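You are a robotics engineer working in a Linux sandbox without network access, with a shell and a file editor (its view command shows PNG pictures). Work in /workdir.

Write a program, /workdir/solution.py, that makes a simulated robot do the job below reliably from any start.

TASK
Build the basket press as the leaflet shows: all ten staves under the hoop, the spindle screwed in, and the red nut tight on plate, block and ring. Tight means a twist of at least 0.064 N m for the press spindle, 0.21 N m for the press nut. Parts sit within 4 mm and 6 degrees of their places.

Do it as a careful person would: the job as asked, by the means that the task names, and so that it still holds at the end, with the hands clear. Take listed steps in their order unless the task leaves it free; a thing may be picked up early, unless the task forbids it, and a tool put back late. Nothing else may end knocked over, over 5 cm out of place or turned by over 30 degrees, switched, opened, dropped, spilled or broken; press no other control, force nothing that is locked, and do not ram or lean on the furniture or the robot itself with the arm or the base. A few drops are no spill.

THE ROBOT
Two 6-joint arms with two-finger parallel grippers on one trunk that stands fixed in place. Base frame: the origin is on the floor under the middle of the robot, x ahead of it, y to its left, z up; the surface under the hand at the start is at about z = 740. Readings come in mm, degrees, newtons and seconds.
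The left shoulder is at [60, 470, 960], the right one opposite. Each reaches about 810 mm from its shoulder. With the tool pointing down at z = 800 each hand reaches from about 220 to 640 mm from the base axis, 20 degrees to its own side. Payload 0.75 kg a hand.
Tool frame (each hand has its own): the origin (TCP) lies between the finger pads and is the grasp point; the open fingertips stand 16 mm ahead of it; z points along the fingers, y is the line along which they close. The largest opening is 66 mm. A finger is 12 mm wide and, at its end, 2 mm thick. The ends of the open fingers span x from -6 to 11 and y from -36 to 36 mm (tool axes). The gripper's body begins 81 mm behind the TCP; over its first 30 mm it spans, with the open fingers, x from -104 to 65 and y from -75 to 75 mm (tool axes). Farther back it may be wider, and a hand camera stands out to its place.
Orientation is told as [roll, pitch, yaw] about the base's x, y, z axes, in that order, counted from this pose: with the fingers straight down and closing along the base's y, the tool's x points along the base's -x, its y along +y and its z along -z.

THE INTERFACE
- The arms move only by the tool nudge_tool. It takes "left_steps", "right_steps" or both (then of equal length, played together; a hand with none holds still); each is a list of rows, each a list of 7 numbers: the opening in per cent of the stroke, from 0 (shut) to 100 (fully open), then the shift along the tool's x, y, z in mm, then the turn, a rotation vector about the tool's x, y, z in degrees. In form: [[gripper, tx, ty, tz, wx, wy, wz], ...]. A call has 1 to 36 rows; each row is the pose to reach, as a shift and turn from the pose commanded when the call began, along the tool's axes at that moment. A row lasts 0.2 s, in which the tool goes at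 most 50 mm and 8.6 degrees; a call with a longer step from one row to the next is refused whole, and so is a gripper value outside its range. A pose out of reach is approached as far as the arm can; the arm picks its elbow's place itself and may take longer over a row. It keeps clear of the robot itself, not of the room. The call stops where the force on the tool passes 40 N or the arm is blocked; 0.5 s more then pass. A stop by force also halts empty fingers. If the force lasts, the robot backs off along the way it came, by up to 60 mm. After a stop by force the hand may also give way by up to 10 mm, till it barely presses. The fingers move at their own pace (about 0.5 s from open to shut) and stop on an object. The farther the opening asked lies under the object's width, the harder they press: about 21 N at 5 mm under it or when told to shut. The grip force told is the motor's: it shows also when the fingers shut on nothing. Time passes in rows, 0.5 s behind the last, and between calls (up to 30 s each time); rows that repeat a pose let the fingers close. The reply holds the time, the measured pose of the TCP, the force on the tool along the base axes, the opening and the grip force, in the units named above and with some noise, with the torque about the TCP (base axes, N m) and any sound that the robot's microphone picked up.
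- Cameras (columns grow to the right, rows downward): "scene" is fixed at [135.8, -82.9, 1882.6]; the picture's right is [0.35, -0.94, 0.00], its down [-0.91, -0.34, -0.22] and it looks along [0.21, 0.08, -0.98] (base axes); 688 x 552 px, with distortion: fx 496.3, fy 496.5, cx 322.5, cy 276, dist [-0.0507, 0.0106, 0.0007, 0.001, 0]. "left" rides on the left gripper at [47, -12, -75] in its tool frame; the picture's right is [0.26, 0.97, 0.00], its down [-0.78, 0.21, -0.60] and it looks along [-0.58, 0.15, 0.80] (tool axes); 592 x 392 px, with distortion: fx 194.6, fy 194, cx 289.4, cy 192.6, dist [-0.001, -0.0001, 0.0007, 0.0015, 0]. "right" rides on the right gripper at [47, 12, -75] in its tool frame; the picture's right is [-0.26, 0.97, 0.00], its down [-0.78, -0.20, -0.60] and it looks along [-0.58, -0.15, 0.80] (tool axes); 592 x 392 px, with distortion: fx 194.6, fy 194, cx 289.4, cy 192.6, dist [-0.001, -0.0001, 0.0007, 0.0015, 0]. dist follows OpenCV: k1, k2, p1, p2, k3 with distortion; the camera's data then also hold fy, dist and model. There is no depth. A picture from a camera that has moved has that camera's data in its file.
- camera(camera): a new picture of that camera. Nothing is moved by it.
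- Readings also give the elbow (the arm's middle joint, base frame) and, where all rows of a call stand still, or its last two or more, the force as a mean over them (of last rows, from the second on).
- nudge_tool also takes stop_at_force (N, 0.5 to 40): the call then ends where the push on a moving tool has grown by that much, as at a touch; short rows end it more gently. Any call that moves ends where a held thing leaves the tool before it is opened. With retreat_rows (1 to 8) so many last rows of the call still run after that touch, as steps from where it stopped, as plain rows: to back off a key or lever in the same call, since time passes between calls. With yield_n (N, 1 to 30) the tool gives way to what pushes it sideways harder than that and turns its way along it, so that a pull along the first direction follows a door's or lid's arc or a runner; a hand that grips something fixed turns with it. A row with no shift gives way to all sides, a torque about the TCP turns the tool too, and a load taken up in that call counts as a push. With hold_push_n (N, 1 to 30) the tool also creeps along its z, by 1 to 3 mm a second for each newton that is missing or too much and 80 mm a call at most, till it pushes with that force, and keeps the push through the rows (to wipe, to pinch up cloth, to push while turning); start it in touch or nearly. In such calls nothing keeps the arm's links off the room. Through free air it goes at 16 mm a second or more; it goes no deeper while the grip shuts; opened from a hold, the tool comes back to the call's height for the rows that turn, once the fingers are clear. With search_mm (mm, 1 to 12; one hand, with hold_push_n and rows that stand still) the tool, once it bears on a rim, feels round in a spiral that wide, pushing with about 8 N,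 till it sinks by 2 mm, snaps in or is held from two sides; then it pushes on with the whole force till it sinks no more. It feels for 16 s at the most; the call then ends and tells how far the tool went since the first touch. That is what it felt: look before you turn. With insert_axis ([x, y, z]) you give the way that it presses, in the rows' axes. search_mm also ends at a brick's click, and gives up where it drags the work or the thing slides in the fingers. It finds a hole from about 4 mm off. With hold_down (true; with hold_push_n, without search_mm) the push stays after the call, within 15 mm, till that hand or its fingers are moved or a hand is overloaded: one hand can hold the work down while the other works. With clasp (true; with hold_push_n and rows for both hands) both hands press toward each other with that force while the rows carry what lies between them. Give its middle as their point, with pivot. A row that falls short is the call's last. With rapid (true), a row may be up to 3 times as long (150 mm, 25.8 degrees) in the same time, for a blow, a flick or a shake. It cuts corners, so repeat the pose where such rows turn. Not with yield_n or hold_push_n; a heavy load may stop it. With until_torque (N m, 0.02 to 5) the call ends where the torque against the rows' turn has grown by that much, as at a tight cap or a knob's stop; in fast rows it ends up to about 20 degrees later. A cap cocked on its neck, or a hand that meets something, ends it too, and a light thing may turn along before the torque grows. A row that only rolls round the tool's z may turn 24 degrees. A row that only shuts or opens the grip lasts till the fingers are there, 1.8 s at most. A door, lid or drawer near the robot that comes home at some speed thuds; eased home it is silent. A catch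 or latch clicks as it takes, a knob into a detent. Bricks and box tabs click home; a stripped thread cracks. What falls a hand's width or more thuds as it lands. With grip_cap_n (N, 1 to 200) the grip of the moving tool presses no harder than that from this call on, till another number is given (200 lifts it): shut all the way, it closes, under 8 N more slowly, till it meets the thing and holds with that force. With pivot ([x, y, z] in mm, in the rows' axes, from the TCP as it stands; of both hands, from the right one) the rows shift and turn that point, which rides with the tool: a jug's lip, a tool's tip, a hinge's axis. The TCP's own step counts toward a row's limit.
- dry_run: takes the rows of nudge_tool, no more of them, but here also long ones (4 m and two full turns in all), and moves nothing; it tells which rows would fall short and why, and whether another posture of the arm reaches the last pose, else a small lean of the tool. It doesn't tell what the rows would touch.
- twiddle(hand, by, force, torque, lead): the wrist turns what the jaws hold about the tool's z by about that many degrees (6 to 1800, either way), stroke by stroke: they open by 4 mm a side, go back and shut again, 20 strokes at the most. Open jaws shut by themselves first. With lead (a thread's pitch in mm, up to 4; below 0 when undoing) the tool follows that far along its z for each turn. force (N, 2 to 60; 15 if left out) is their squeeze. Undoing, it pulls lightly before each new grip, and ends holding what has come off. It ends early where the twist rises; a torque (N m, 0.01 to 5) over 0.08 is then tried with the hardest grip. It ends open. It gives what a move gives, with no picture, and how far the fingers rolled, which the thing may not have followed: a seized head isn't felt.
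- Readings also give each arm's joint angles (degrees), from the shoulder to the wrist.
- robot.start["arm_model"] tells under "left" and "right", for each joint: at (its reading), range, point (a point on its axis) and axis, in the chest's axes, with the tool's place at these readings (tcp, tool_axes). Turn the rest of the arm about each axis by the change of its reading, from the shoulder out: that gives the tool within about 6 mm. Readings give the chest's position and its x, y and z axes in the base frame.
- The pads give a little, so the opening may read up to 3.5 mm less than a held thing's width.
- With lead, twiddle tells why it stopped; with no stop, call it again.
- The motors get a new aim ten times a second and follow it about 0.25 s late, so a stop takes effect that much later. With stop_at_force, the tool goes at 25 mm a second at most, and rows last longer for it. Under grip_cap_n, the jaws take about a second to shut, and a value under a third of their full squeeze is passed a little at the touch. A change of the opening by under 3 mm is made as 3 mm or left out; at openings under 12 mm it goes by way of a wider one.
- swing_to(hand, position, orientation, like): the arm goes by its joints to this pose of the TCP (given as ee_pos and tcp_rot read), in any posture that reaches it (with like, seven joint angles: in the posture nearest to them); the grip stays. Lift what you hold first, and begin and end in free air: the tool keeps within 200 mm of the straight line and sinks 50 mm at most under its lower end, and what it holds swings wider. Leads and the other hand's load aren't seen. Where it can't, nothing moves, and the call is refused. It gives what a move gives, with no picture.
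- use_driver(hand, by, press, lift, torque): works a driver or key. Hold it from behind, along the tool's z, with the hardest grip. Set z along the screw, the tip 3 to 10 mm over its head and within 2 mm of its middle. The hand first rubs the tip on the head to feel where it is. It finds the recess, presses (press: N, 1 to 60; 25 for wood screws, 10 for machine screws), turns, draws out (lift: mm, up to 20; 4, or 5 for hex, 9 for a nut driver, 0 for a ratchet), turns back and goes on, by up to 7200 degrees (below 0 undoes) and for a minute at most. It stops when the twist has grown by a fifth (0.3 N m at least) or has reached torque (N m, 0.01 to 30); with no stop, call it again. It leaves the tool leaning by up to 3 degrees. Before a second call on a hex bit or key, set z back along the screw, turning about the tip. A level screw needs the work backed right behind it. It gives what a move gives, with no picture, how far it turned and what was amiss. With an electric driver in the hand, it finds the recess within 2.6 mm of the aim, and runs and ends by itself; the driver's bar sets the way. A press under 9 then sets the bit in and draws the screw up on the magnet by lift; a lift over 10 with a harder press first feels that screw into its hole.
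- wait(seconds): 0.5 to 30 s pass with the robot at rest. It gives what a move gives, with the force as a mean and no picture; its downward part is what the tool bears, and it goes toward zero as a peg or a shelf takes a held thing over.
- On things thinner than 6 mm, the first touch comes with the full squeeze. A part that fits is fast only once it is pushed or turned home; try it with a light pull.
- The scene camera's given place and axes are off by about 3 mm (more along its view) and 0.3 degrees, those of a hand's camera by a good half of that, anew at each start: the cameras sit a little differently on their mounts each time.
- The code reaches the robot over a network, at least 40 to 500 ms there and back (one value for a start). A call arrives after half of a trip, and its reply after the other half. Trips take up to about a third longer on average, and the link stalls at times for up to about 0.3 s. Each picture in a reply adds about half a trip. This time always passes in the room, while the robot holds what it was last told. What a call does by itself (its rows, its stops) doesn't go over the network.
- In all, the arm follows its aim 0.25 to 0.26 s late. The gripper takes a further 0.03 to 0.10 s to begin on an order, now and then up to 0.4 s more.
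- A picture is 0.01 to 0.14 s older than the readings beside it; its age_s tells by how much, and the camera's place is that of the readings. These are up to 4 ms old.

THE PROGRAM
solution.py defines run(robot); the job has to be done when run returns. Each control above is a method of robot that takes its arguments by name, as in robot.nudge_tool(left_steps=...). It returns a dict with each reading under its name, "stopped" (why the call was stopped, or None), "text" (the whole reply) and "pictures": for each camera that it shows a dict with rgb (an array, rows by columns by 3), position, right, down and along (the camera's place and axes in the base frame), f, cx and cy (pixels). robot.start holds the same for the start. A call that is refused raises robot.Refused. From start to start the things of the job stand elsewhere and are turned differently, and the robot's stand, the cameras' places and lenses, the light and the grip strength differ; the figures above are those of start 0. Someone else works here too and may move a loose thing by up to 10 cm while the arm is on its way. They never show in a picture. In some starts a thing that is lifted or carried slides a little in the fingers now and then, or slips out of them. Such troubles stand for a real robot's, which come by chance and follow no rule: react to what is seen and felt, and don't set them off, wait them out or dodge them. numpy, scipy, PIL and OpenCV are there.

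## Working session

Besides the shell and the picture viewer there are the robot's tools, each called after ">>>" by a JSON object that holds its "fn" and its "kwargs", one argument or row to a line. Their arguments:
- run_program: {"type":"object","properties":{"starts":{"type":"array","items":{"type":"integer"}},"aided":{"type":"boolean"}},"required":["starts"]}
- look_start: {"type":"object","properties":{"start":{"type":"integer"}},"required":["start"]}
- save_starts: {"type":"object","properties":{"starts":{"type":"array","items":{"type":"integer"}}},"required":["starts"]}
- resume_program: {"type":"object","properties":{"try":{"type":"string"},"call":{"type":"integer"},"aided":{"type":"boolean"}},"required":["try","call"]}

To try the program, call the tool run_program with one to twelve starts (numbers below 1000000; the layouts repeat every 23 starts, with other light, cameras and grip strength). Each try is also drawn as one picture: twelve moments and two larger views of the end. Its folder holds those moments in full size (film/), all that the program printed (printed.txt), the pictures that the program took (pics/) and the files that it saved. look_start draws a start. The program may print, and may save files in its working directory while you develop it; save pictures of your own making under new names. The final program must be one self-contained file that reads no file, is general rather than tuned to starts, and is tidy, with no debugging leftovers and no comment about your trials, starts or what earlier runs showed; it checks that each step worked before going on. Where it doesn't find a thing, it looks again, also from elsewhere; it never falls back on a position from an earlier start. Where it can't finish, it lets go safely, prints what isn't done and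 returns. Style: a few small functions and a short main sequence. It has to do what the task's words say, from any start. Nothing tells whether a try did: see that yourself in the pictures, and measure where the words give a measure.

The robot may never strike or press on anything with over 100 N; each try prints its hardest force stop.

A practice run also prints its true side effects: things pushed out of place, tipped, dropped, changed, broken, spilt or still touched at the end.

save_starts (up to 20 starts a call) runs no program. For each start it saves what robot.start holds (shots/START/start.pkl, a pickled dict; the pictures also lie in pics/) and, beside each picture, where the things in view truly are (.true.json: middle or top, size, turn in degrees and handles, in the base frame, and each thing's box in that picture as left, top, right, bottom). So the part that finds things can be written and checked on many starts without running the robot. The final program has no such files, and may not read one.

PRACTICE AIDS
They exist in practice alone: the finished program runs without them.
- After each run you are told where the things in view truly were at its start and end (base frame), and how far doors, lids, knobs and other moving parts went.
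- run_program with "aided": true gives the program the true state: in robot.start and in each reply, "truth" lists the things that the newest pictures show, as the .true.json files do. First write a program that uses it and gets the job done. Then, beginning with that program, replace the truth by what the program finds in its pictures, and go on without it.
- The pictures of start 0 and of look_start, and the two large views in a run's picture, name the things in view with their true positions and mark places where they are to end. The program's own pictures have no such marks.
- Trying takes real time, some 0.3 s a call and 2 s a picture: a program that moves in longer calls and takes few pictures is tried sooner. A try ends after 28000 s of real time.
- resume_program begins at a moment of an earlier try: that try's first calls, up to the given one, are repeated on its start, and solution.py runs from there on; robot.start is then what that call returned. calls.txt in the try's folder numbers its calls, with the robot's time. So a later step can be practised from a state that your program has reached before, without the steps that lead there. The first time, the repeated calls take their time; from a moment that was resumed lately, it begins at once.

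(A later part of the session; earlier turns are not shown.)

```bash
cd /workdir && cat src/e_plan.py src/f_survey.py
```

```text
# ---------------------------------------------------------------- free space

ROOMY = 18.                       # the least gap kept while swinging
REST = {side: ik(side, pose(leaning(0, 0), (270, y, 1090))) for side, y in (('left', 400), ('right', -400))}


class Space:
    """What one arm has to keep clear of: things, fences, and the other arm as it stands or in the postures given."""

    def __init__(self, cell, arm, postures=None, without=()):
        self.arm, other = arm, cell.other(arm)
        solids = [(t.body, t.pose(), 0) for t in cell.things if t is not arm.held and t not in without]
        solids += [(b, T, 0) for b, T in cell.fences]
        for q in [other.q] if postures is None else postures:
            solids += [(b, T, 12) for b, T in arm_bodies(other.side, q, other.opening, other.link.pose(q))]
        self.solids = [(b, inv(T), tf(T, b.cloud), pad) for b, T, pad in solids]
        self.centres = np.array([tf(T, b.middle) for b, T, _ in solids])
        self.radii = np.array([b.radius + pad for b, _, pad in solids])
        self.load = [(arm.held.body, arm.held.local())] if arm.held else []

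    def gap(self, q, opening, gap=ROOMY):
        """The least gap at these joint readings, up to the one given."""
        tool = self.arm.link.pose(q)
        for body, T in arm_bodies(self.arm.side, q, opening, tool) + [(b, tool @ T) for b, T in self.load]:
            cloud, back = tf(T, body.cloud), inv(T)
            gap = min(gap, cloud[:, 2].min() - TABLE)
            for i in np.flatnonzero(norm(self.centres - tf(T, body.middle), axis=1) < self.radii + body.radius + gap):
                other, to_other, points, pad = self.solids[i]
                gap = min(other.distance(tf(to_other, cloud), gap + pad), body.distance(tf(back, points), gap + pad)) - pad
        return gap

    def way_out(self, T, opening, shortest=36):
        """The straight shift that takes the hand from T into the open with most room to spare, or None."""
        q = self.arm.link.solve(T)
        if q is None:
            return None
        floor, home = min(self.gap(q, opening) - .7, 4), heading(SHOULDER[self.arm.side] - T[:3, 3])
        ways = [UP, -T[:3, 2]] + [rot(2, home + radians(a)) @ rot(1, radians(t)) @ UP
                                  for t, a in product((25, 55, 80), (0, 50, -50, 100, -100, 180))]
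        best, least = None, np.inf
        for k, way in enumerate(ways):
            cost = 60. * (k > 1)
            for length in (6, 12, 24, 36, 50, 65, 80, 100, 120, 145):
                q = self.arm.link.solve(shifted(T, length * way))
                gap = -np.inf if q is None else self.gap(q, opening)
                cost += (ROOMY - gap) ** 2 + 10
                if gap < floor or cost > least:
                    break
                if gap >= ROOMY - 2 and length >= shortest:
                    best, least = length * way, cost
                    break
        return best

    def passable(self, stops, floor, widest):
        """Whether the gap stays over floor, and grows up to widest away from the ends."""
        legs = [np.linspace(a, b, int(abs(b - a) @ [600, 600, 500, 200, 300, 110] / 25) + 2)[1:] for a, b in pairwise(stops)]
        path = np.vstack(legs)[:-1]
        needs = [min(floor + 3 * min(i, len(path) - 1 - i), widest) for i in range(len(path))]
        return all(self.gap(q, self.arm.width, need) > need - .1 for q, need in zip(path, needs))

    def route(self, a, b):
        """Stops between which the arm can swing from a to b, or None."""
        floor = min(self.gap(q, self.arm.width) for q in (a, b)) - 3
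        raised = np.array([0, -1., 0, 0, 0, 0])
        routes = [[a + i * raised] * (i > 0) + [b + j * raised] * (j > 0) + [b]
                  for i, j in sorted(product((0, .15, .35), repeat=2), key=sum)]
        routes += [stops[:-2] + [REST[self.arm.side]] + stops[-2:] for stops in routes[::-2]]
        return next((stops for widest in (40, floor) for stops in routes if self.passable([a] + stops, floor, widest)), None)


# ---------------------------------------------------------------- grips

Grip = namedtuple('Grip', 'tool width spread cost')


def pinch(azimuth, tilt, low, level, y=0.):
    """Tool pose whose finger ends reach down to low and lie squarely on the part's axis at the height level."""
    slope, rise, R = np.tan(abs(tilt)) + 1e-6, level - low, leaning(azimuth, tilt)
    behind, ahead = min(rise * slope, 14), np.clip(min(rise / slope, 14 / cos(tilt) - rise * slope), 0, 14)
    forward = np.copysign(1, tilt) * np.array([cos(azimuth), sin(azimuth), 0])
    return pose(R, (0, y, low) - forward * (ahead - behind) / 2 - R @ (PAD[int(tilt >= 0)], 0, TIP))


def family(width, spread, low, level, cost=0., azimuth=0, y=0., tilts=range(-60, 81, 10)):
    """Grips that differ in tilt; a positive tilt keeps the camera under the fingers, where it sees the part."""
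    return [Grip(pinch(radians(azimuth), radians(t), low, level, y), width, spread, cost + ((t - 20) / 25) ** 2 + 2 * (t < 0))
            for t in tilts]


GRIPS = {
    'stave': (family(10, 20, 78, 89) + family(10, 20, 86, 93, 1)
              + family(28, 35, 80, 90, 1, 90) + family(28, 35, 87, 93, 1.5, 90)),
    'hoop': [g for y in (60.3, -60.3) for g in family(16, 26, 3, 15, y=y)],
    'spindle': family(13.4, 30, 118, 132, tilts=range(0, 81, 10)),
    'plate': family(41.6, 56, 62, 75) + family(41.6, 56, 73, 81, 1),
    'block': family(52, OPEN, 5, 13),
    'ring': family(36, 50, 3, 7),
    'nut': [g for a in range(-40, 41, 20) for g in family(30, 44, 5, 14, (a / 40) ** 2, a, tilts=range(-20, 71, 10))],
}
LOW_GRIPS = {                     # these leave the top free for the other hand
    'stave': family(10, 20, 42, 50, tilts=(50, 60, 70)) + family(28, 35, 42, 50, 0, 90, tilts=(50, 60, 70)),
    'spindle': family(13.4, 30, 58, 68, tilts=(50, 60, 70)),
}
SYMMETRY = {'stave': 2, 'nut': 2}
RISE = {'stave': 26, 'spindle': 44}


def turns(count):
    return [flat(0, 0, 0, 2 * pi * i / count) for i in range(count)]


# ---------------------------------------------------------------- choosing hand and grip

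# A seat lies at local on parent and looks the same after each of turns. A part meets it from the height mouth on,
# may be let go at one of the heights drops, and needs room for a first clockwise sweep if it is to be screwed.
Seat = namedtuple('Seat', 'parent local turns mouth drops sweep', defaults=[0])
End = namedtuple('End', 'cost choice poses')
Plan = namedtuple('Plan', 'cost arm grip take give')
HOVER = 14.                       # how high over the mouth a part arrives


def strain(q):
    """How awkward a posture is: elbow nearly straight, wrist nearly straight, or a joint near its stop."""
    if q is None or (q < JOINT_LOW).any() or (q > JOINT_HIGH).any():
        return np.inf
    near = np.maximum(radians(20) - np.minimum(q - JOINT_LOW, JOINT_HIGH - q), 0)
    return (near ** 3).sum() / radians(8) ** 3 + (q[3] / radians(70)) ** 2


def cramp(gap):
    return np.inf if gap < 1.2 else (max(0, 7 - gap) / 2) ** 2


def takes(things, grip):
    for thing in things:
        T = thing.pose()
        for turn in turns(SYMMETRY.get(thing.kind, 24)):
            tool = T @ turn @ grip.tool
            yield End(0, (thing, turn), [tool, shifted(tool, RISE.get(thing.kind, 8) * UP)])


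def gives(seat, grip):
    T = seat.parent.pose() @ seat.local
    for turn, drop in product(seat.turns, seat.drops):
        heights = (drop, 0), (seat.mouth + HOVER, 0), (drop, -seat.sweep)
        poses = [T @ flat(0, 0, h, a) @ turn @ grip.tool for h, a in heights[:3 if seat.sweep else 2]]
        yield End((drop - seat.drops[0]) / 5, (turn, drop), poses)


def rated(arm, ends):
    """The ends within reach, with their strain added, the easiest first."""
    bias = inv(arm.link.pose(REST[arm.side])) @ fk(arm.side, REST[arm.side])
    ends = [e._replace(cost=e.cost + max(strain(ik(arm.side, T @ bias)) for T in e.poses)) for e in ends]
    return sorted((e for e in ends if e.cost < np.inf), key=lambda e: e.cost)


def roomiest(space, grip, ends, limit):
    """Of rated ends the best once the gaps count too; its cost is infinite if none stays under limit."""
    best = End(np.inf, None, [])
    for end in ends:
        if end.cost >= min(limit, best.cost):
            break
        postures = [space.arm.link.solve(T) for T in end.poses]
        if all(q is not None for q in postures):
            cost = end.cost + cramp(min(space.gap(q, grip.spread) for q in postures))
            if cost < min(limit, best.cost) and space.way_out(end.poses[0], grip.spread) is not None:
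                best = end._replace(cost=cost)
    return best


def choose(cell, things, seat, grips, arms):
    """The best plan to take one of the things and put it on the seat. Either may be left out."""
    free, options = [End(0, None, [])], []
    for arm, grip in product(arms, grips):
        giving = rated(arm, gives(seat, grip)) if seat else free
        taking = giving and (rated(arm, takes(things, grip)) if things else free)
        if taking:
            options.append(Plan(grip.cost + taking[0].cost + giving[0].cost, arm, grip, taking, giving))
    best, spaces = Plan(60., None, None, None, None), {}
    for arm in arms:
        spaces[arm] = Space(cell, arm, None if cell.other(arm).held else []), Space(cell, arm, [], things)
    for bound, arm, grip, taking, giving in sorted(options, key=lambda plan: plan.cost):
        if bound >= best.cost:
            break
        room = best.cost - grip.cost
        give = roomiest(spaces[arm][1], grip, giving, room - taking[0].cost) if seat else free[0]
        take = roomiest(spaces[arm][0], grip, taking, room - give.cost) if things else free[0]
        if take.cost + give.cost < room:
            best = Plan(grip.cost + take.cost + give.cost, arm, grip, take, give)
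    return best
# ---------------------------------------------------------------- finding things

MESH = 2.                         # mm per cell of the maps
BENCH = (130, 898), (-700, 596)
YAWS = {'base': range(-18, 18, 6), 'leaflet': range(-8, 9, 2), 'rack': range(0, 180, 3), 'nut': range(0, 180, 8),
        'holder': range(0, 90, 10)}


def plan_edges(parts):
    """The level edges that show from above, by height: places and doubled directions, as complex numbers."""
    eye, out = np.array([0, 0, 1e5]), {}
    lines = [tf(T, line) for body, T in parts for solid in body.solids for line in solid.edges(tf(inv(T), eye))]
    for a, b in (pair for line in lines for pair in pairwise(line) if abs(pair[0][2] - pair[1][2]) < .1):
        n = int(norm(b - a) / MESH) + 1
        points = a + (np.arange(n)[:, None] + .5) / n * (b - a)
        hidden = np.any([s.hides(tf(inv(T), eye), tf(inv(T), points), -.6) for body, T in parts for s in body.solids], axis=0)
        for x, y, z in points[~hidden]:
            out.setdefault(round(z / 4) * 4, []).append((x + 1j * y, norm(b - a) / n * np.exp(2j * heading(b - a))))
    return {z: np.array(edges).T for z, edges in out.items()}


def edge_map(view, X, Y, z):
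    """The picture's edges laid onto the plane at that height, as doubled directions."""
    uv = view.project(np.dstack([X, Y, np.full_like(X, TABLE + z)]), view.eye())
    image = np.log(view.sample(uv).clip(0) + 12)
    slope = cv2.Sobel(image, -1, 1, 0) - 1j * cv2.Sobel(image, -1, 0, 1)
    return ((slope ** 2).sum(2) / ((abs(slope) ** 2).sum(2) + .25) * view.inside(uv)).astype(np.complex64)


def match_map(edges, spectra, yaw, slack):
    """How well the edges, turned by yaw, match all pictures at each place, give or take slack."""
    total, stencils, size = sum(abs(d).sum() for _, d in edges.values()), {}, 2 * int(slack / MESH) + 1
    for z, (places, directions) in edges.items():
        stencil, at = np.zeros_like(spectra[0][z]), np.round(places * np.exp(1j * yaw) / MESH)
        np.add.at(stencil, (at.real.astype(int), at.imag.astype(int)), directions * np.exp(2j * yaw) / total)
        stencils[z] = fft2(stencil).conj()
    matches = (ifft2(sum(spectrum[z] * stencils[z] for z in edges)).real.clip(0) for spectrum in spectra)
    return cv2.blur(sum(cv2.dilate(m, np.ones((size, size))) ** 2 for m in matches), (size // 2 | 1,) * 2)


def candidates(cell, thing, views, area, slack):
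    """Places on the table where the thing may stand, the likeliest first."""
    kit = cell.kit(thing)
    edges = plan_edges([(thing.body, np.eye(4))] + [(t.body, t.local()) for t in kit[1:]])
    X, Y = np.meshgrid(*[np.arange(*span, MESH) for span in area], indexing='ij')
    spectra = [{z: fft2(edge_map(view, X, Y, z)) for z in edges} for view in views]
    score, turned = np.zeros_like(X), np.zeros_like(X)
    for yaw in radians(YAWS.get(thing.kind, [0])):
        match = match_map(edges, spectra, yaw, slack)
        turned[match > score], score = yaw, np.maximum(score, match)
    ground = np.c_[X.ravel(), Y.ravel(), np.full(X.size, TABLE + 3)]
    for other in (t for t in cell.things if t not in kit and t.parent is None):
        points = tf(inv(other.pose()), ground)
        score[np.min([s.distance(points) for s in other.body.solids], axis=0).reshape(X.shape) < 8] = 0
    while score.max() > 0:
        best = np.unravel_index(score.argmax(), score.shape)
        thing.score = score[best]
        yield flat(X[best], Y[best], TABLE, turned[best])
        score[np.hypot(X - X[best], Y - Y[best]) < 25] = 0


def fit_all(views, things):
    """Fits the things in several pictures, the clearest first. Returns the share of their edges found."""
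    trials = [(view.last.count * share ** 3, view) for view in views if (share := view.fit(things, commit=False))]
    found = [view.last.found for _, view in sorted(trials, key=lambda t: -t[0]) if view.fit(things, least=.55)]
    return sum(map(sum, found)) / (sum(map(len, found)) + 10)


def find(cell, thing, views, area=BENCH, slack=8):
    """Looks for a thing that stands on the table. Returns whether it is there."""
    belief, trials = cell.belief, []
    for T in islice(candidates(cell, thing, views, area, slack), 4):
        x, P = belief.x.copy(), belief.P.copy()
        sigma = (slack * .7, 25 if thing.kind == 'leaflet' else slack * .7, .2, .1, .1, 4)
        thing.put(T, sigma)
        trials.append((fit_all(views, cell.kit(thing)), T))
        thing.trace = getattr(thing, 'trace', []) + [(round(float(thing.score), 2), round(float(trials[-1][0]), 2), T[:2, 3].tolist())]
        belief.x, belief.P = x, P
    share, T = max(trials, key=lambda t: t[0], default=(0, None))
    if share > .5:
        thing.put(T, sigma)
        fit_all(views, cell.kit(thing))
    return share > .5
```

```bash
cd /workdir && cat dev/exp.py dev/lib.py dev/logbot.py dev/fake.py dev/sv.py dev/t18.py dev/t19.py dev/t20.py; cat solution.py
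```

```text
from lib import *
from logbot import Log
import time
F=None
def say(*a):
    global F
    if F is None: F=open('o.txt','w')
    print(*a,file=F,flush=True)
def setup0(robot):
    c=Cell(robot);W={};c.fences=[]
    def add(n,kind,T,s,parent=None): W[n]=Thing(c.belief,kind);W[n].put(T,s,parent);c.things.append(W[n])
    st=lambda xy,yaw:[xy,xy,.2,.1,.1,yaw]
    add('base','base',flat(543.3,37.4,740),st(1,2))
    add('rack','rack',flat(443,256,740,radians(-91)),st(.5,.3))
    for i,S in enumerate(SLOTS): add(f's{i}','stave',S,[.3,.3,.1,.3,.2,.3],W['rack'])
    for k,x,y,a in (('hoop',598,-126,0),('plate',739,-366,0),('block',306,-347,0),('ring',333,-151,0),('nut',407,50,49),('holder',482,-315,-93)): add(k,k,flat(x,y,740,radians(a)),st(.5,.5))
    add('spindle','spindle',flat(0,0,6),[.2,.2,.1,.2,.2,.1],W['holder'])
    return c,W
def travel(c,arm,q):
    load=(arm.held.body,arm.held.local()) if arm.held else None
    stops=Space(c,arm).route(arm.q,q,arm.width,load)
    if stops is None: raise Trouble('no route')
    for q in stops: arm.swing(q)
def line(arm,T,step=10):
    A=arm.link.pose();n=int(max(norm(T[:3,3]-A[:3,3])/step,norm(rotvec(A[:3,:3].T@T[:3,:3]))/.06))+1
    path=[arm.link.solve(blend(A,T,(i+1)/n)) for i in range(n)]
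    if any(q is None for q in path): raise Trouble('out of reach')
    arm.follow(path)
def aimed(arm,target,azimuth,tilt,distance,roll=0):
    "tool pose whose camera sees target in the free part of its picture"
    R=leaning(azimuth,tilt,roll);ray=R@rot(1,-radians(13))@UP
    return pose(R,np.array(target)-distance*ray-R@arm.mount[:3,3])
N=[0]
def fit(v,things,tag,box=None,**k):
    s=v.fit(things,**k)
    if s is None: say('  fit',tag,'none');return s
    f=v.last;say('  fit',tag,'%.2f n=%d z=%.1f'%(s,f.count,f.surprise),[round(float(f.found[f.owner==i].mean()),2) if (f.owner==i).any() else None for i in range(len(things))] if len(things)<5 else '')
    c=f.uv[f.owner==0].mean(0) if (f.owner==0).any() else f.uv.mean(0);h,w=v.image.shape[:2]
    x0=int(np.clip(c[0]-110,0,w-220));y0=int(np.clip(c[1]-100,0,h-200))
    N[0]+=1;cv2.imwrite('f%03d_%s.png'%(N[0],tag),paint(v.picture['rgb'],[],3,(x0,y0,x0+220,y0+200),.7,[((0,255,0),f.uv[f.found]),((255,0,255),f.uv[~f.found])])[...,::-1])
    return s
def err(A,B):
    "A seen from B: mm, degrees"
    E=inv(B)@A;return np.r_[E[:3,3],np.degrees(rotvec(E[:3,:3]))]
def calibrate(c,W):
    L,R=c.arms
    for a in (R,L): a.swing(REST[a.side])
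    fit(c.view(),[W['base']],'scene')
    for a,az in ((R,45),(L,-40)):
        for t,d,da in ((25,330,0),(40,260,25)):
            q=a.link.solve(aimed(a,W['base'].pose()[:3,3]+[0,0,50],radians(az+da*np.sign(az)*-1),radians(t),d));travel(c,a,q)
            v=c.view(a);fit(v,[W['base']],'cal');fit(v,[W[f's{i}'] for i in range(10)],'calst')
        travel(c,a,REST[a.side])
def nudge_to(arm,point,goal,tol=.5,n=3,step=3):
    "point(): where the riding point is; goal: where it should be"
    for _ in range(n):
        e=goal-point()
        if norm(e*[1,1,.5])<tol: break
        k=int(norm(e)/step)+2;arm.slide(point(),[e*(i+1)/k for i in range(k)])
    return goal-point()
def pick(c,arm,thing,G,grip,rise,others=()):
    tool=lambda:thing.pose()@G
    sp=Space(c,arm);out=sp.way_out(tool(),grip.spread,None,40);gap=sp.gap(arm.link.solve(tool()),grip.spread);say('pick out',out,'gap',gap);assert gap>1
    arm.grip(grip.spread);travel(c,arm,arm.link.solve(shifted(tool(),out)))
    fit(c.view(arm),[thing,*others],'pre')
    line(arm,shifted(tool(),unit(out)*4));v=c.view(arm);tr=truth(c,thing.kind.replace('ring','thrust'))
    if tr and len(tr)==1 and norm(np.array(tr[0][0][:2])-thing.pose()[:2,3])>10:
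        say('MOVED',tr);line(arm,shifted(tool(),out));thing.put(flat(*tr[0][0][:2],740,radians(tr[0][1]-90)),(2,2,.2,.1,.1,2));return pick(c,arm,thing,G,grip,rise,others)
    fit(v,[thing,*others],'near')
    say('  at',nudge_to(arm,lambda:arm.link.pose()[:3,3],tool()[:3,3],.7,2),err(arm.link.pose(),tool()))
    arm.grip(0);e=err(tool(),arm.link.pose());say('  width',arm.width,e)
    H=twist([e[0],0,e[2],0,radians(e[4]),0])@inv(G)
    thing.put(H,(1.2,.3,1.2,.5,1.5,.5),arm.link,pose(p=(3,0,8)));arm.held=thing
    line(arm,shifted(arm.link.pose(),rise*UP),6)
    load=(thing.body,thing.local());out=Space(c,arm).way_out(arm.link.pose(),arm.width,load);say('  lift out',out)
    line(arm,shifted(arm.link.pose(),out),15)
    fit(c.view(arm),[thing],'held');say('  inhand',err(thing.local()@G,np.eye(4)))
def release(c,arm,grip,parent,seat,sigma):
    thing=arm.held;arm.grip(grip.spread);arm.held=None;thing.put(seat,sigma,parent)
    out=Space(c,arm).way_out(arm.link.pose(),grip.spread,None,36);say('  leave',out);line(arm,shifted(arm.link.pose(),out))
def checkpoint(c,W,name):
    r=c.robot;c.robot=None;pickle.dump((c,W),open(name+'.ckpt','wb'));c.robot=r;say('CHECKPOINT',name,len(r.log)-1+getattr(r,'before',0))
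def restore(robot,path,before):
    c,W=pickle.load(open('/workdir/runs/'+path+'.ckpt','rb'));c.robot=robot;robot.before=before
    for t in c.things: t.body=BODIES[t.kind]
    if type(robot.robot).__name__=='Fake':
        for a in c.arms: robot.robot.q[a.side]=a.q;robot.robot.c[a.side]=a.aim;robot.robot.w[a.side]=a.width
    return c,W
def best(c,arm,thing,gs,at,seat,rise,hover,n=24,release=0):
    sp=Space(c,arm,False);sp2=Space(c,arm,False);out=(1e9,)
    for g in gs:
        cs=[]
        for T,h,h0 in ((at,rise,0),(seat,hover,release)):
            o=[]
            for t in turns(n):
                q2=arm.link.solve(shifted(T@t@g.tool,h*UP));q=None if q2 is None else arm.link.solve(shifted(T@t@g.tool,h0*UP))
                o.append((1e9 if q is None else strain(q2)+strain(q)+cramp(sp.gap(q,g.spread)),t))
            cs.append(min(o,key=lambda x:x[0]))
        if g.cost+cs[0][0]+cs[1][0]<out[0]: out=(g.cost+cs[0][0]+cs[1][0],g,cs[0][1]@g.tool,cs[1][1]@g.tool)
    say('choose',thing.kind,out[0],np.degrees(np.arccos(-out[1].tool[2,2])),out[1].tool[2,0]);return out[1:]
def feel(c,arm):
    r=next(r for n,k,r in c.robot.log[::-1] if 'left_ee_pos' in r)
    return 'F %s T %s w %.1f %s'%(np.array(r[arm.side+'_contact_force']),np.array(r[arm.side+'_wrist_torque']),arm.width,[l for l in r['text'].split('\n') if 'sound' in l or 'hear' in l or 'stopped' in l])
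def turn(arm,axis,angle,drop=0,step=6,**k):
    "turns the hand about the vertical through axis (clockwise from above for angle>0)"
    A=arm.link.pose();n=int(abs(angle)/radians(step))+1;C=pose(p=axis)
    path=[arm.link.solve(C@flat(0,0,-drop*(i+1)/n,-angle*(i+1)/n)@inv(C)@A) for i in range(n)]
    if any(q is None for q in path): raise Trouble('out of reach')
    arm.follow(path,**k)
def span(arm,T,axis):
    "clockwise and anticlockwise room, degrees"
    C=pose(p=axis);out=[]
    for s in (-1,1):
        a=0
        while a<120 and arm.link.solve(C@flat(0,0,0,s*radians(a+8))@inv(C)@T) is not None: a+=4
        out.append(a)
    return out
def truth(c,name):
    for n,k,r in c.robot.log[::-1]:
        t=r.get('truth')
        if t is not None:
            t=t['things'] if isinstance(t,dict) else t
            return [(x['centre'],x.get('yaw'),x.get('tilt')) for x in t if name in x['name']]
def text(c): return c.robot.log[-1][2].get('text','')
import glob,sys,pickle,json
for f in sorted(glob.glob('/workdir/src/*.py')): exec(compile(open(f).read(),f,'exec'),globals())
np.set_printoptions(suppress=True,linewidth=200,precision=2)
from sheet import sheet
def paint(rgb,polys,scale=3,box=None,gamma=.7,dots=None):
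    im=((rgb/255.)**gamma*255).astype(np.uint8);x0,y0,x1,y1=box or (0,0,im.shape[1],im.shape[0])
    im=cv2.resize(im[y0:y1,x0:x1],None,fx=scale,fy=scale,interpolation=cv2.INTER_CUBIC)
    f=lambda uv:(((np.clip(uv,-3000,3000)-[x0,y0]+.5)*scale-.5)*16).astype(np.int32)
    for c,ls in polys:
        for uv in ls: cv2.polylines(im,[f(uv)],False,c,1,cv2.LINE_AA,4)
    for c,ps in dots or []:
        for p in f(np.array(ps).reshape(-1,2)): cv2.circle(im,(int(p[0]),int(p[1])),14,c,-1,cv2.LINE_AA,4)
    return im
import pickle
class Log:
    """records every call; saved as log.pkl"""
    def __init__(s,robot): s.robot=robot;s.start=robot.start;s.Refused=robot.Refused;s.log=[("start",{},robot.start)];s.before=0
    def __getattr__(s,name):
        def f(**k):
            try: r=getattr(s.robot,name)(**k)
            except s.robot.Refused as e:
                s.log.append((name,k,{'refused':str(e)}));print('REFUSED',name,e);raise
            s.log.append((name,k,r));return r
        return f
    def save(s): pickle.dump(s.log,open('log.pkl','wb'))
class Replay:
    class Refused(Exception): pass
    def __init__(s,run): s.log=pickle.load(open(f'/workdir/runs/{run}/log.pkl','rb'));s.start=s.log[0][2];s.n=0
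    def __getattr__(s,name):
        def f(**k):
            s.n+=1;n,_,r=s.log[s.n];assert n==name,(s.n,n,name)
            if 'refused' in r: raise s.Refused(r['refused'])
            return r
        return f
"kinematic stand-in: ideal play, blank pictures"
from lib import *
class Fake:
    class Refused(Exception): pass
    def __init__(s,start=0):
        s.start=r=pickle.load(open(f'/workdir/shots/{start}/start.pkl','rb'));s.q={};s.c={};s.w={};s.mount={};s.t=0;s.n=0;s.pics=0;s.hold=lambda h:10.
        for h in SHOULDER:
            s.q[h]=radians(np.delete(r[h+'_joint angles'],2))*JOINT_SIGN[h];s.c[h]=s.q[h]-sag(h,s.q[h])[0];s.w[h]=66.
            s.mount[h]=inv(fk(h,s.q[h]))@camera_pose(r['pictures'][h])
    def reply(s):
        r={'stopped':None,'text':'','time':s.t};s.n+=1
        for h in SHOULDER:
            T=fk(h,s.q[h]);r[h+'_ee_pos']=T[:3,3].tolist();r[h+'_tcp_rot']=Rotation.from_matrix(T[:3,:3]@DOWNWARD).as_euler('xyz',degrees=True).tolist()
            r[h+'_joint angles']=np.insert(np.degrees(s.q[h]*JOINT_SIGN[h]),2,0).tolist();r[h+'_gripper_width']=s.w[h];r[h+'_contact_force']=r[h+'_wrist_torque']=[0,0,0]
        return r
    def go(s,h,T):
        c=ik(h,T)
        if c is None: print('FAKE: out of reach');return
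        s.c[h]=c;m,b=sag(h,s.q[h]);m,b=sag(h,c+m);s.q[h]=np.clip(s.q[h],c+m-b,c+m+b)
    def swing_to(s,hand,position,orientation,like):
        s.go(hand,pose(Rotation.from_euler('xyz',orientation,degrees=True).as_matrix()@DOWNWARD,position));s.t+=2.2;return s.reply()
    def nudge_tool(s,left_steps=None,right_steps=None,**k):
        for h,rows in (('left',left_steps),('right',right_steps)):
            if rows:
                assert len(rows)<=36;json.dumps(rows);json.dumps(k);A=P=fk(h,s.c[h])
                for r in rows:
                    T=A@twist(np.r_[r[1:4],radians(r[4:])]);E=inv(P)@T;assert 0<=r[0]<=100
                    if norm(E[:3,3])>50 or norm(rotvec(E[:3,:3]))>radians(8.6): raise s.Refused('long row')
                    s.go(h,T);P=T;s.w[h]=r[0]*.66 if r[0]>0 else s.hold(h)
                s.t+=.2*len(rows)+.8
        return s.reply()
    def wait(s,seconds): s.t+=seconds;return s.reply()
    def camera(s,camera):
        p=dict(s.start['pictures'][camera]);p['rgb']=p['rgb']*0;s.pics+=1;s.t+=.4
        if camera!='scene':
            C=fk(camera,s.q[camera])@s.mount[camera];p.update(position=C[:3,3],right=C[:3,0],down=C[:3,1],along=C[:3,2])
        return {'pictures':{camera:p}}
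if __name__=='__main__':
    import runpy,os,time;os.makedirs('/tmp/fake',exist_ok=True);os.chdir('/tmp/fake');f=Fake(int(sys.argv[1]) if sys.argv[1:] else 0);t=time.time()
    runpy.run_path('/workdir/solution.py')['run'](f);print('calls',f.n,'pics',f.pics,'sim',f.t,'cpu',time.time()-t)
"survey logs -> (cell, views, truth)"
from lib import *
from logbot import Replay
def load(s):
    r=Replay(glob.glob(f'/workdir/runs/02[89]_start{s}')[0].split('/')[-1]);c=Cell(r);views=[];T={};st={}
    for n,k,rep in r.log:
        for t in rep.get('truth') or []:
            if t['name']=='oak stave': st[tuple(t['centre'])]=t
            else: T[t['name']]=t
    while r.n+1<len(r.log):
        n,k,_=r.log[r.n+1]
        if n=='camera': views.append(c.view({a.side:a for a in c.arms}.get(k['camera'])))
        else: c.call(n)
    tr={}
    for name,kind in (('basket hoop','hoop'),('press plate','plate'),('pressure block','block'),('thrust ring','ring'),('press spindle','holder'),('press nut','nut')):
        t=T[name];tr[kind]=flat(*t['centre'][:2],740,radians(t['yaw']-90*(kind=='nut')))
    tr['rack']=flat(*np.mean(list(st),0)[:2],740,radians(list(st.values())[0]['yaw']));assert len(st)==10
    return c,views,tr,T
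from sv import *
import time
for s in map(int,sys.argv[1:]):
    c,views,tr,_=load(s);t=time.time()
    W={k:c.add(k) for k in ('base','leaflet','rack','hoop','plate','nut','holder','block','ring')}
    for S in SLOTS: c.add('stave',W['rack'],S)
    c.add('spindle',W['holder'],flat(0,0,6))
    for kind,th in W.items():
        ok=find(c,th,views,slack=24 if kind=='base' else 8);P=th.pose()
        e=P[:2,3]-tr[kind][:2,3] if kind in tr else P[:2,3]
        print(s,'%7s'%kind,ok,e.round(),'%.1f'%np.degrees(heading(P[:,0])),[x[:2] for x in th.trace],'%.0fs'%(time.time()-t),'BAD'*int(kind in tr and norm(e)>20 or not ok),flush=True)
    c.robot=None;pickle.dump((c,views),open(f'/tmp/sv{s}.pkl','wb'))
from sv import *
import time
def seats(base):
    S=lambda z,n,*a:Seat(base,flat(0,0,FLOOR+z),turns(n),*a)
    return [('stave',Seat(base,P,turns(2),18,(0,5,9))) for P in POCKETS]+[('hoop',Seat(base,flat(0,0,FLOOR+85,radians(18-90)),turns(10),15,(2,5,8))),('spindle',S(-1,24,1,(0,),radians(45))),
     ('plate',S(0,24,136,(3,12,20,28,36))),('block',S(88,24,48,(3,10,18))),('ring',S(110,24,26,(3,8))),('nut',S(132.5,24,3.5,(0,),radians(45)))]
def desc(p):
    if p.arm is None: return 'NONE'
    R=p.grip.tool;t=np.degrees(np.arctan2(R[2,0]*-1,-R[2,2]))
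    return '%s%.0f/w%.0f/t%.0f'%(p.arm.side[0].upper(),p.cost,p.grip.width,t)+('/d%d'%p.give.choice[1] if p.give.choice and p.give.choice[1]>3 else '')
if __name__=='__main__':
  for s in map(int,sys.argv[1:]):
    c,views=pickle.load(open(f'/tmp/sv{s}.pkl','rb'));t0=time.time();_,_,tr,_=load(s)
    W={t.kind:t for t in c.things};base=W['base']
    for k in ('nut','ring'):
        if norm(W[k].pose()[:2,3]-tr[k][:2,3])>30: W[k].put(tr[k],[1]*6)
    y=base.pose()[1,3];c.fences=[(Body(box((150,900),(y+440,y+1200),(TABLE,860)),box((150,900),(y+700,y+1200),(TABLE,960))),np.eye(4)),(leaflet_body(900),W['leaflet'].pose())]
    out=[]
    for kind,seat in seats(base):
        things=[t for t in c.things if t.kind==kind and t.parent is not base]
        p=choose(c,things,seat,GRIPS[kind],c.arms);d=desc(p);th=p.take.choice[0] if p.arm else None
        if p.cost>14:
            i=choose(c,[],seat,GRIPS[kind],c.arms);d+=' ideal '+desc(i)
            if p.cost>i.cost+14:
                g=choose(c,things,None,LOW_GRIPS.get(kind,GRIPS[kind]),[c.other(i.arm)] if i.arm else c.arms);d+=' RELAY '+desc(g);th=g.take.choice[0] if g.arm else things[0]
        th=th or things[0]
        th.put(seat.local if kind!='spindle' else flat(0,0,FLOOR-10),[.1]*6,base);out.append(f'{kind[:2]}:{d}')
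    print(s,base.pose()[:2,3].round(),'%.0fs'%(time.time()-t0),' | '.join(out),flush=True)
from t19 import *
def prep(s):
    c,views=pickle.load(open(f'/tmp/sv{s}.pkl','rb'));W={t.kind:t for t in c.things};base=W['base']
    y=base.pose()[1,3];c.fences=[(Body(box((150,900),(y+440,y+1200),(TABLE,860)),box((150,900),(y+700,y+1200),(TABLE,960))),np.eye(4)),(leaflet_body(900),W['leaflet'].pose())]
    return c,W
def why(c,arm,g,ends):
    sp=Space(c,arm,[])
    for e in ends:
        qs=[arm.link.solve(T) for T in e.poses]
        if any(q is None for q in qs): print('   solve',desc(Plan(e.cost,arm,g,e,End(0,None,0))));continue
        print('  ',desc(Plan(e.cost,arm,g,e,End(0,None,0))),'%.1f'%g.cost,np.degrees(qs[0]).round(),[round(sp.gap(q,g.spread),1) for q in qs],sp.way_out(e.poses[0],g.spread))
if __name__=='__main__':
    c,W=prep(16);seat=seats(W['base'])[0][1]._replace(drops=(0,))
    for arm in c.arms:
        for g in GRIPS['stave']:
            why(c,arm,g,rated(arm,gives(seat,g)))
            if g.width==28 and g.tool[2,2]>-.4 and g.cost<9:
                T=W['base'].pose()@POCKETS[0]@flat(0,0,32,0)
                print(arm.side,[round(norm((T@t@g.tool@[0,0,-HAND_LENGTH,1])[:3]-SHOULDER[arm.side])) for t in turns(2)])
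    c,W=prep(15);arm=c.arms[0];st=[t for t in c.things if t.kind=='stave']
    for g in LOW_GRIPS['stave'][3:]: why(c,arm,g,rated(arm,takes(st,g)))
import sys;sys.path.insert(0,'/workdir/dev')
from exp import *
STATIONS=[(350,360,-5),(450,360,22),(450,100,22),(350,100,-5)]
def run(robot):
    robot=Log(robot)
    try:
        c=Cell(robot);c.fences=[(Body(box((200,900),(-700,900),(TABLE,915))),np.eye(4))]
        for a in sorted(c.arms,key=lambda a:-abs(a.link.pose()[1,3])): travel(c,a,REST[a.side])
        c.view()
        for a in c.arms:
            sign=np.sign(SHOULDER[a.side][1])
            for x,y,t in STATIONS:
                travel(c,a,a.link.solve(pose(leaning(radians(-8)*sign,radians(t)),(x,y*sign,985))));c.view(a)
            travel(c,a,REST[a.side])
    finally: robot.save()
```

View /workdir/start0/pics/000_scene.png

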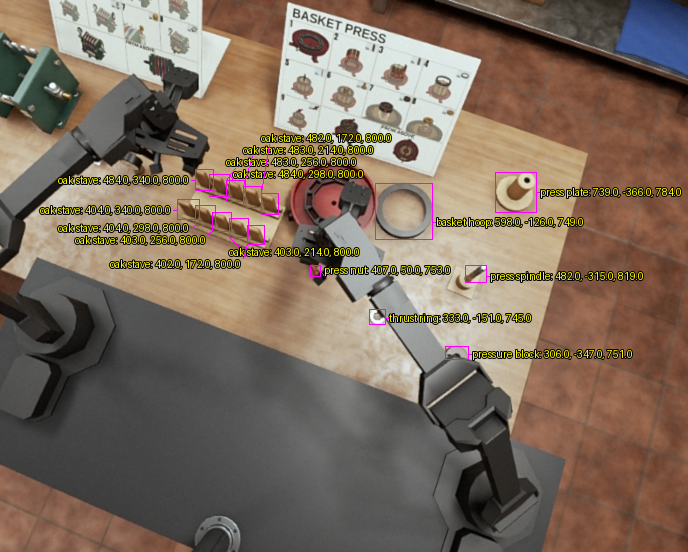

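```bash
cd /workdir && ls runs | tr '\n' ' '; echo; for r in runs/02[0-7]_*; do echo "=== $r"; wc -l $r/solution.py; done; cat runs/027_*/solution.py; cat runs/027_*/o.txt | head -80
```

```text
002_start1 004_start0 005_start0 006_start0 007_start0 007_start1 007_start2 008_start0 009_start0 010_start0 011_start0 012_start0 013_start0 014_start0 014_start1 014_start10 014_start11 014_start15 014_start16 014_start17 014_start2 014_start21 014_start3 014_start5 014_start8 015_start0 016_start0 017_start0 018_start0 019_start0 020_start0 021_start0 022_start0 023_start0 024_start0 025_start0 026_start0 027_start0 028_start0 028_start1 028_start10 028_start11 028_start2 028_start3 028_start4 028_start5 028_start6 028_start7 028_start8 028_start9 029_start12 029_start13 029_start14 029_start15 029_start16 029_start17 029_start18 029_start19 029_start20 029_start21 029_start22 
=== runs/020_start0
25 runs/020_start0/solution.py
=== runs/021_start0
35 runs/021_start0/solution.py
=== runs/022_start0
35 runs/022_start0/solution.py
=== runs/023_start0
27 runs/023_start0/solution.py
=== runs/024_start0
26 runs/024_start0/solution.py
=== runs/025_start0
23 runs/025_start0/solution.py
=== runs/026_start0
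21 runs/026_start0/solution.py
=== runs/027_start0
21 runs/027_start0/solution.py
import sys;sys.path.insert(0,'/workdir/dev')
from exp import *
def run(robot):
    robot=Log(robot)
    try:
        c,W=restore(robot,'020_start0/late',129);L,R=c.arms;s=W['spindle'];base=W['base']
        s.put(flat(0,0,FLOOR-8),(.3,.3,2,.1,.1,.1),base);c.view(L)
        g=GRIPS['spindle'][5];at=lambda a:s.pose()@flat(0,0,0,a)@g.tool
        a0,a1=radians(82),radians(10)
        def arc(a,b,step=7,**k):
            n=int(abs(b-a)/radians(step))+1
            R.follow([R.link.solve(at(a+(b-a)*(i+1)/n)) for i in range(n)],**k)
        now=lambda:heading(R.link.pose()[:3,2])-heading(base.pose()[:3,0])
        for k,tq in enumerate((.03,.04,.05,.064,.064,.064,.064,.064,.064,.08,.1,.12,.15,.064,.2,.064)):
            arc(now(),a0);e=err(R.link.pose(),at(a0))[:3];R.grip(0);msg='';t0=c.robot.log[-1][2].get('time')
            try: arc(a0,a1,5,until_torque=tq)
            except Trouble as x:
                msg=str(x)[22:200];q=R.q;c.call('wait',seconds=1);say('   drift',np.degrees(R.q-q));R.aim=R.q.copy();R.play=np.zeros(6)
            say('stroke',k,tq,e,round(np.degrees(now())),feel(c,R)[:48],truth(c,'spindle'),msg)
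            q=R.q;R.grip(26);say('   open',np.degrees(R.q-q))
    finally: robot.save()
stroke 0 0.03 [ 1.74 -1.13 -0.83] 10 F [-1.9 -4.7 -0.4] T [0.18 0.01 0.06] w 13.0 [] [([545.0, 35.0, 848.0], -10.0, 0)] 
   open [ 0.03  0.08  0.06 -0.11 -0.03  0.3 ]
stroke 1 0.04 [ 2.19 -1.51 -0.41] 10 F [-0.9 -4.4 -0.5] T [0.13 0.03 0.05] w 13.0 [] [([545.0, 35.0, 847.0], -86.0, 0)] 
   open [ 0.02  0.07  0.07 -0.11 -0.02  0.29]
stroke 2 0.05 [ 1.36 -1.18 -0.65] 10 F [-3.1 -5.4  0. ] T [0.14 0.02 0.08] w 13.1 [] [([545.0, 35.0, 847.0], -158.0, 0)] 
   open [ 0.02  0.09 -0.22 -0.01  0.28  0.  ]
stroke 3 0.064 [ 2.51 -1.45 -0.76] 10 F [-4.  -5.4 -0.9] T [0.15 0.09 0.04] w 13.1 [] [([545.0, 35.0, 846.0], 132.0, 0)] 
   open [ 0.05  0.16 -0.15 -0.06  0.2   0.28]
stroke 4 0.064 [ 1.97 -0.89 -0.48] 10 F [-1.2 -5.   0.4] T [0.17 0.07 0.05] w 13.0 [] [([545.0, 35.0, 846.0], 57.0, 0)] 
   open [ 0.02  0.1   0.01 -0.11 -0.    0.28]
stroke 5 0.064 [ 1.9  -0.63 -1.02] 10 F [-2.7 -3.4 -0.3] T [0.03 0.07 0.1 ] w 13.1 [] [([545.0, 35.0, 845.0], -22.0, 0)] 
   open [ 0.01  0.02 -0.   -0.36  0.01  0.33]
stroke 6 0.064 [ 1.94 -1.18 -0.93] 10 F [-2.  -5.3  0.4] T [0.09 0.05 0.2 ] w 13.1 [] [([545.0, 35.0, 845.0], -87.0, 0)] 
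   open [ 0.04  0.38 -0.82 -0.09  0.76  0.37]
stroke 7 0.064 [ 2.66 -1.77 -0.19] 10 F [-3.5 -5.4 -0.2] T [0.11 0.04 0.13] w 13.1 [] [([545.0, 35.0, 845.0], -93.0, 0)] 
   open [ 0.01  0.51 -1.29  0.57  0.75 -0.04]
   drift [-0.02  0.05 -0.1   0.02  0.11 -0.09]
stroke 8 0.064 [ 2.33 -2.56 -0.52] 70 F [-0.6  1.  -3.1] T [ 0.13 -0.02 -0.05] w 12.8  [([545.0, 35.0, 845.0], -92.0, 0)]  stopped in row 3 (right hand): the torque grew by the amount asked; the commanded pose is now the measured one
   open [-0.01  0.02 -0.02  0.72  0.31 -1.72]
stroke 9 0.08 [-13.19  -3.43 -10.11] 12 F [ 3.4 -0.1 -0.6] T [ 0.14 -0.08  0.14] w 10.9  [([545.0, 35.0, 845.0], -92.0, 0)] 
   open [ 0.55  0.33 -0.89  0.29  1.61  0.11]
stroke 10 0.1 [-13.43  -3.9  -10.42] 12 F [ 4.3  1.1 -2.4] T [ 0.11 -0.09  0.15] w 10.9  [([545.0, 35.0, 845.0], -92.0, 0)] 
   open [-0.02  0.09 -0.2   0.08  0.18  0.  ]
stroke 11 0.12 [-12.68  -4.22 -11.03] 11 F [ 3.3  0.5 -1.6] T [ 0.15 -0.16  0.18] w 10.9  [([545.0, 35.0, 845.0], -92.0, 0)] 
   open [ 0.57  0.07 -0.11 -0.08  0.48  0.47]
stroke 12 0.15 [-12.8   -3.79  -9.6 ] 12 F [ 3.9  0.5 -2. ] T [ 0.11 -0.09  0.19] w 10.9  [([545.0, 35.0, 845.0], -92.0, 0)] 
   open [ 0.04  0.06 -0.05 -0.27  0.11  0.39]
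   drift [-0.01  0.03 -0.04  0.03  0.07 -0.09]
stroke 13 0.064 [-12.72  -3.93 -10.71] 69 F [ 2.2  3.4 -3.8] T [ 0.15 -0.06 -0.09] w 12.7  [([545.0, 35.0, 845.0], -92.0, 0)]  stopped in row 4 (right hand): the torque grew by the amount asked; the commanded pose is now the measured one
   open [ 0.    0.05 -0.09 -0.22  0.04  0.08]
stroke 14 0.2 [-13.66  -3.23 -10.32] 11 F [ 2.2  0.1 -1.4] T [ 0.15 -0.13  0.15] w 10.8  [([545.0, 35.0, 845.0], -92.0, 0)] 
   open [ 0.63  0.27 -0.49 -0.09  0.86  0.48]
   drift [-0.01  0.05 -0.07  0.09  0.02 -0.09]
stroke 15 0.064 [-13.01  -3.37  -9.19] 58 F [ 3.6  3.8 -2.9] T [ 0.09 -0.05 -0.01] w 10.9  [([545.0, 35.0, 845.0], -92.0, 0)]  stopped in row 6 (right hand): the torque grew by the amount asked; the commanded pose is now the measured one
   open [-0.01  0.   -0.05 -0.32  0.19  0.07]
```

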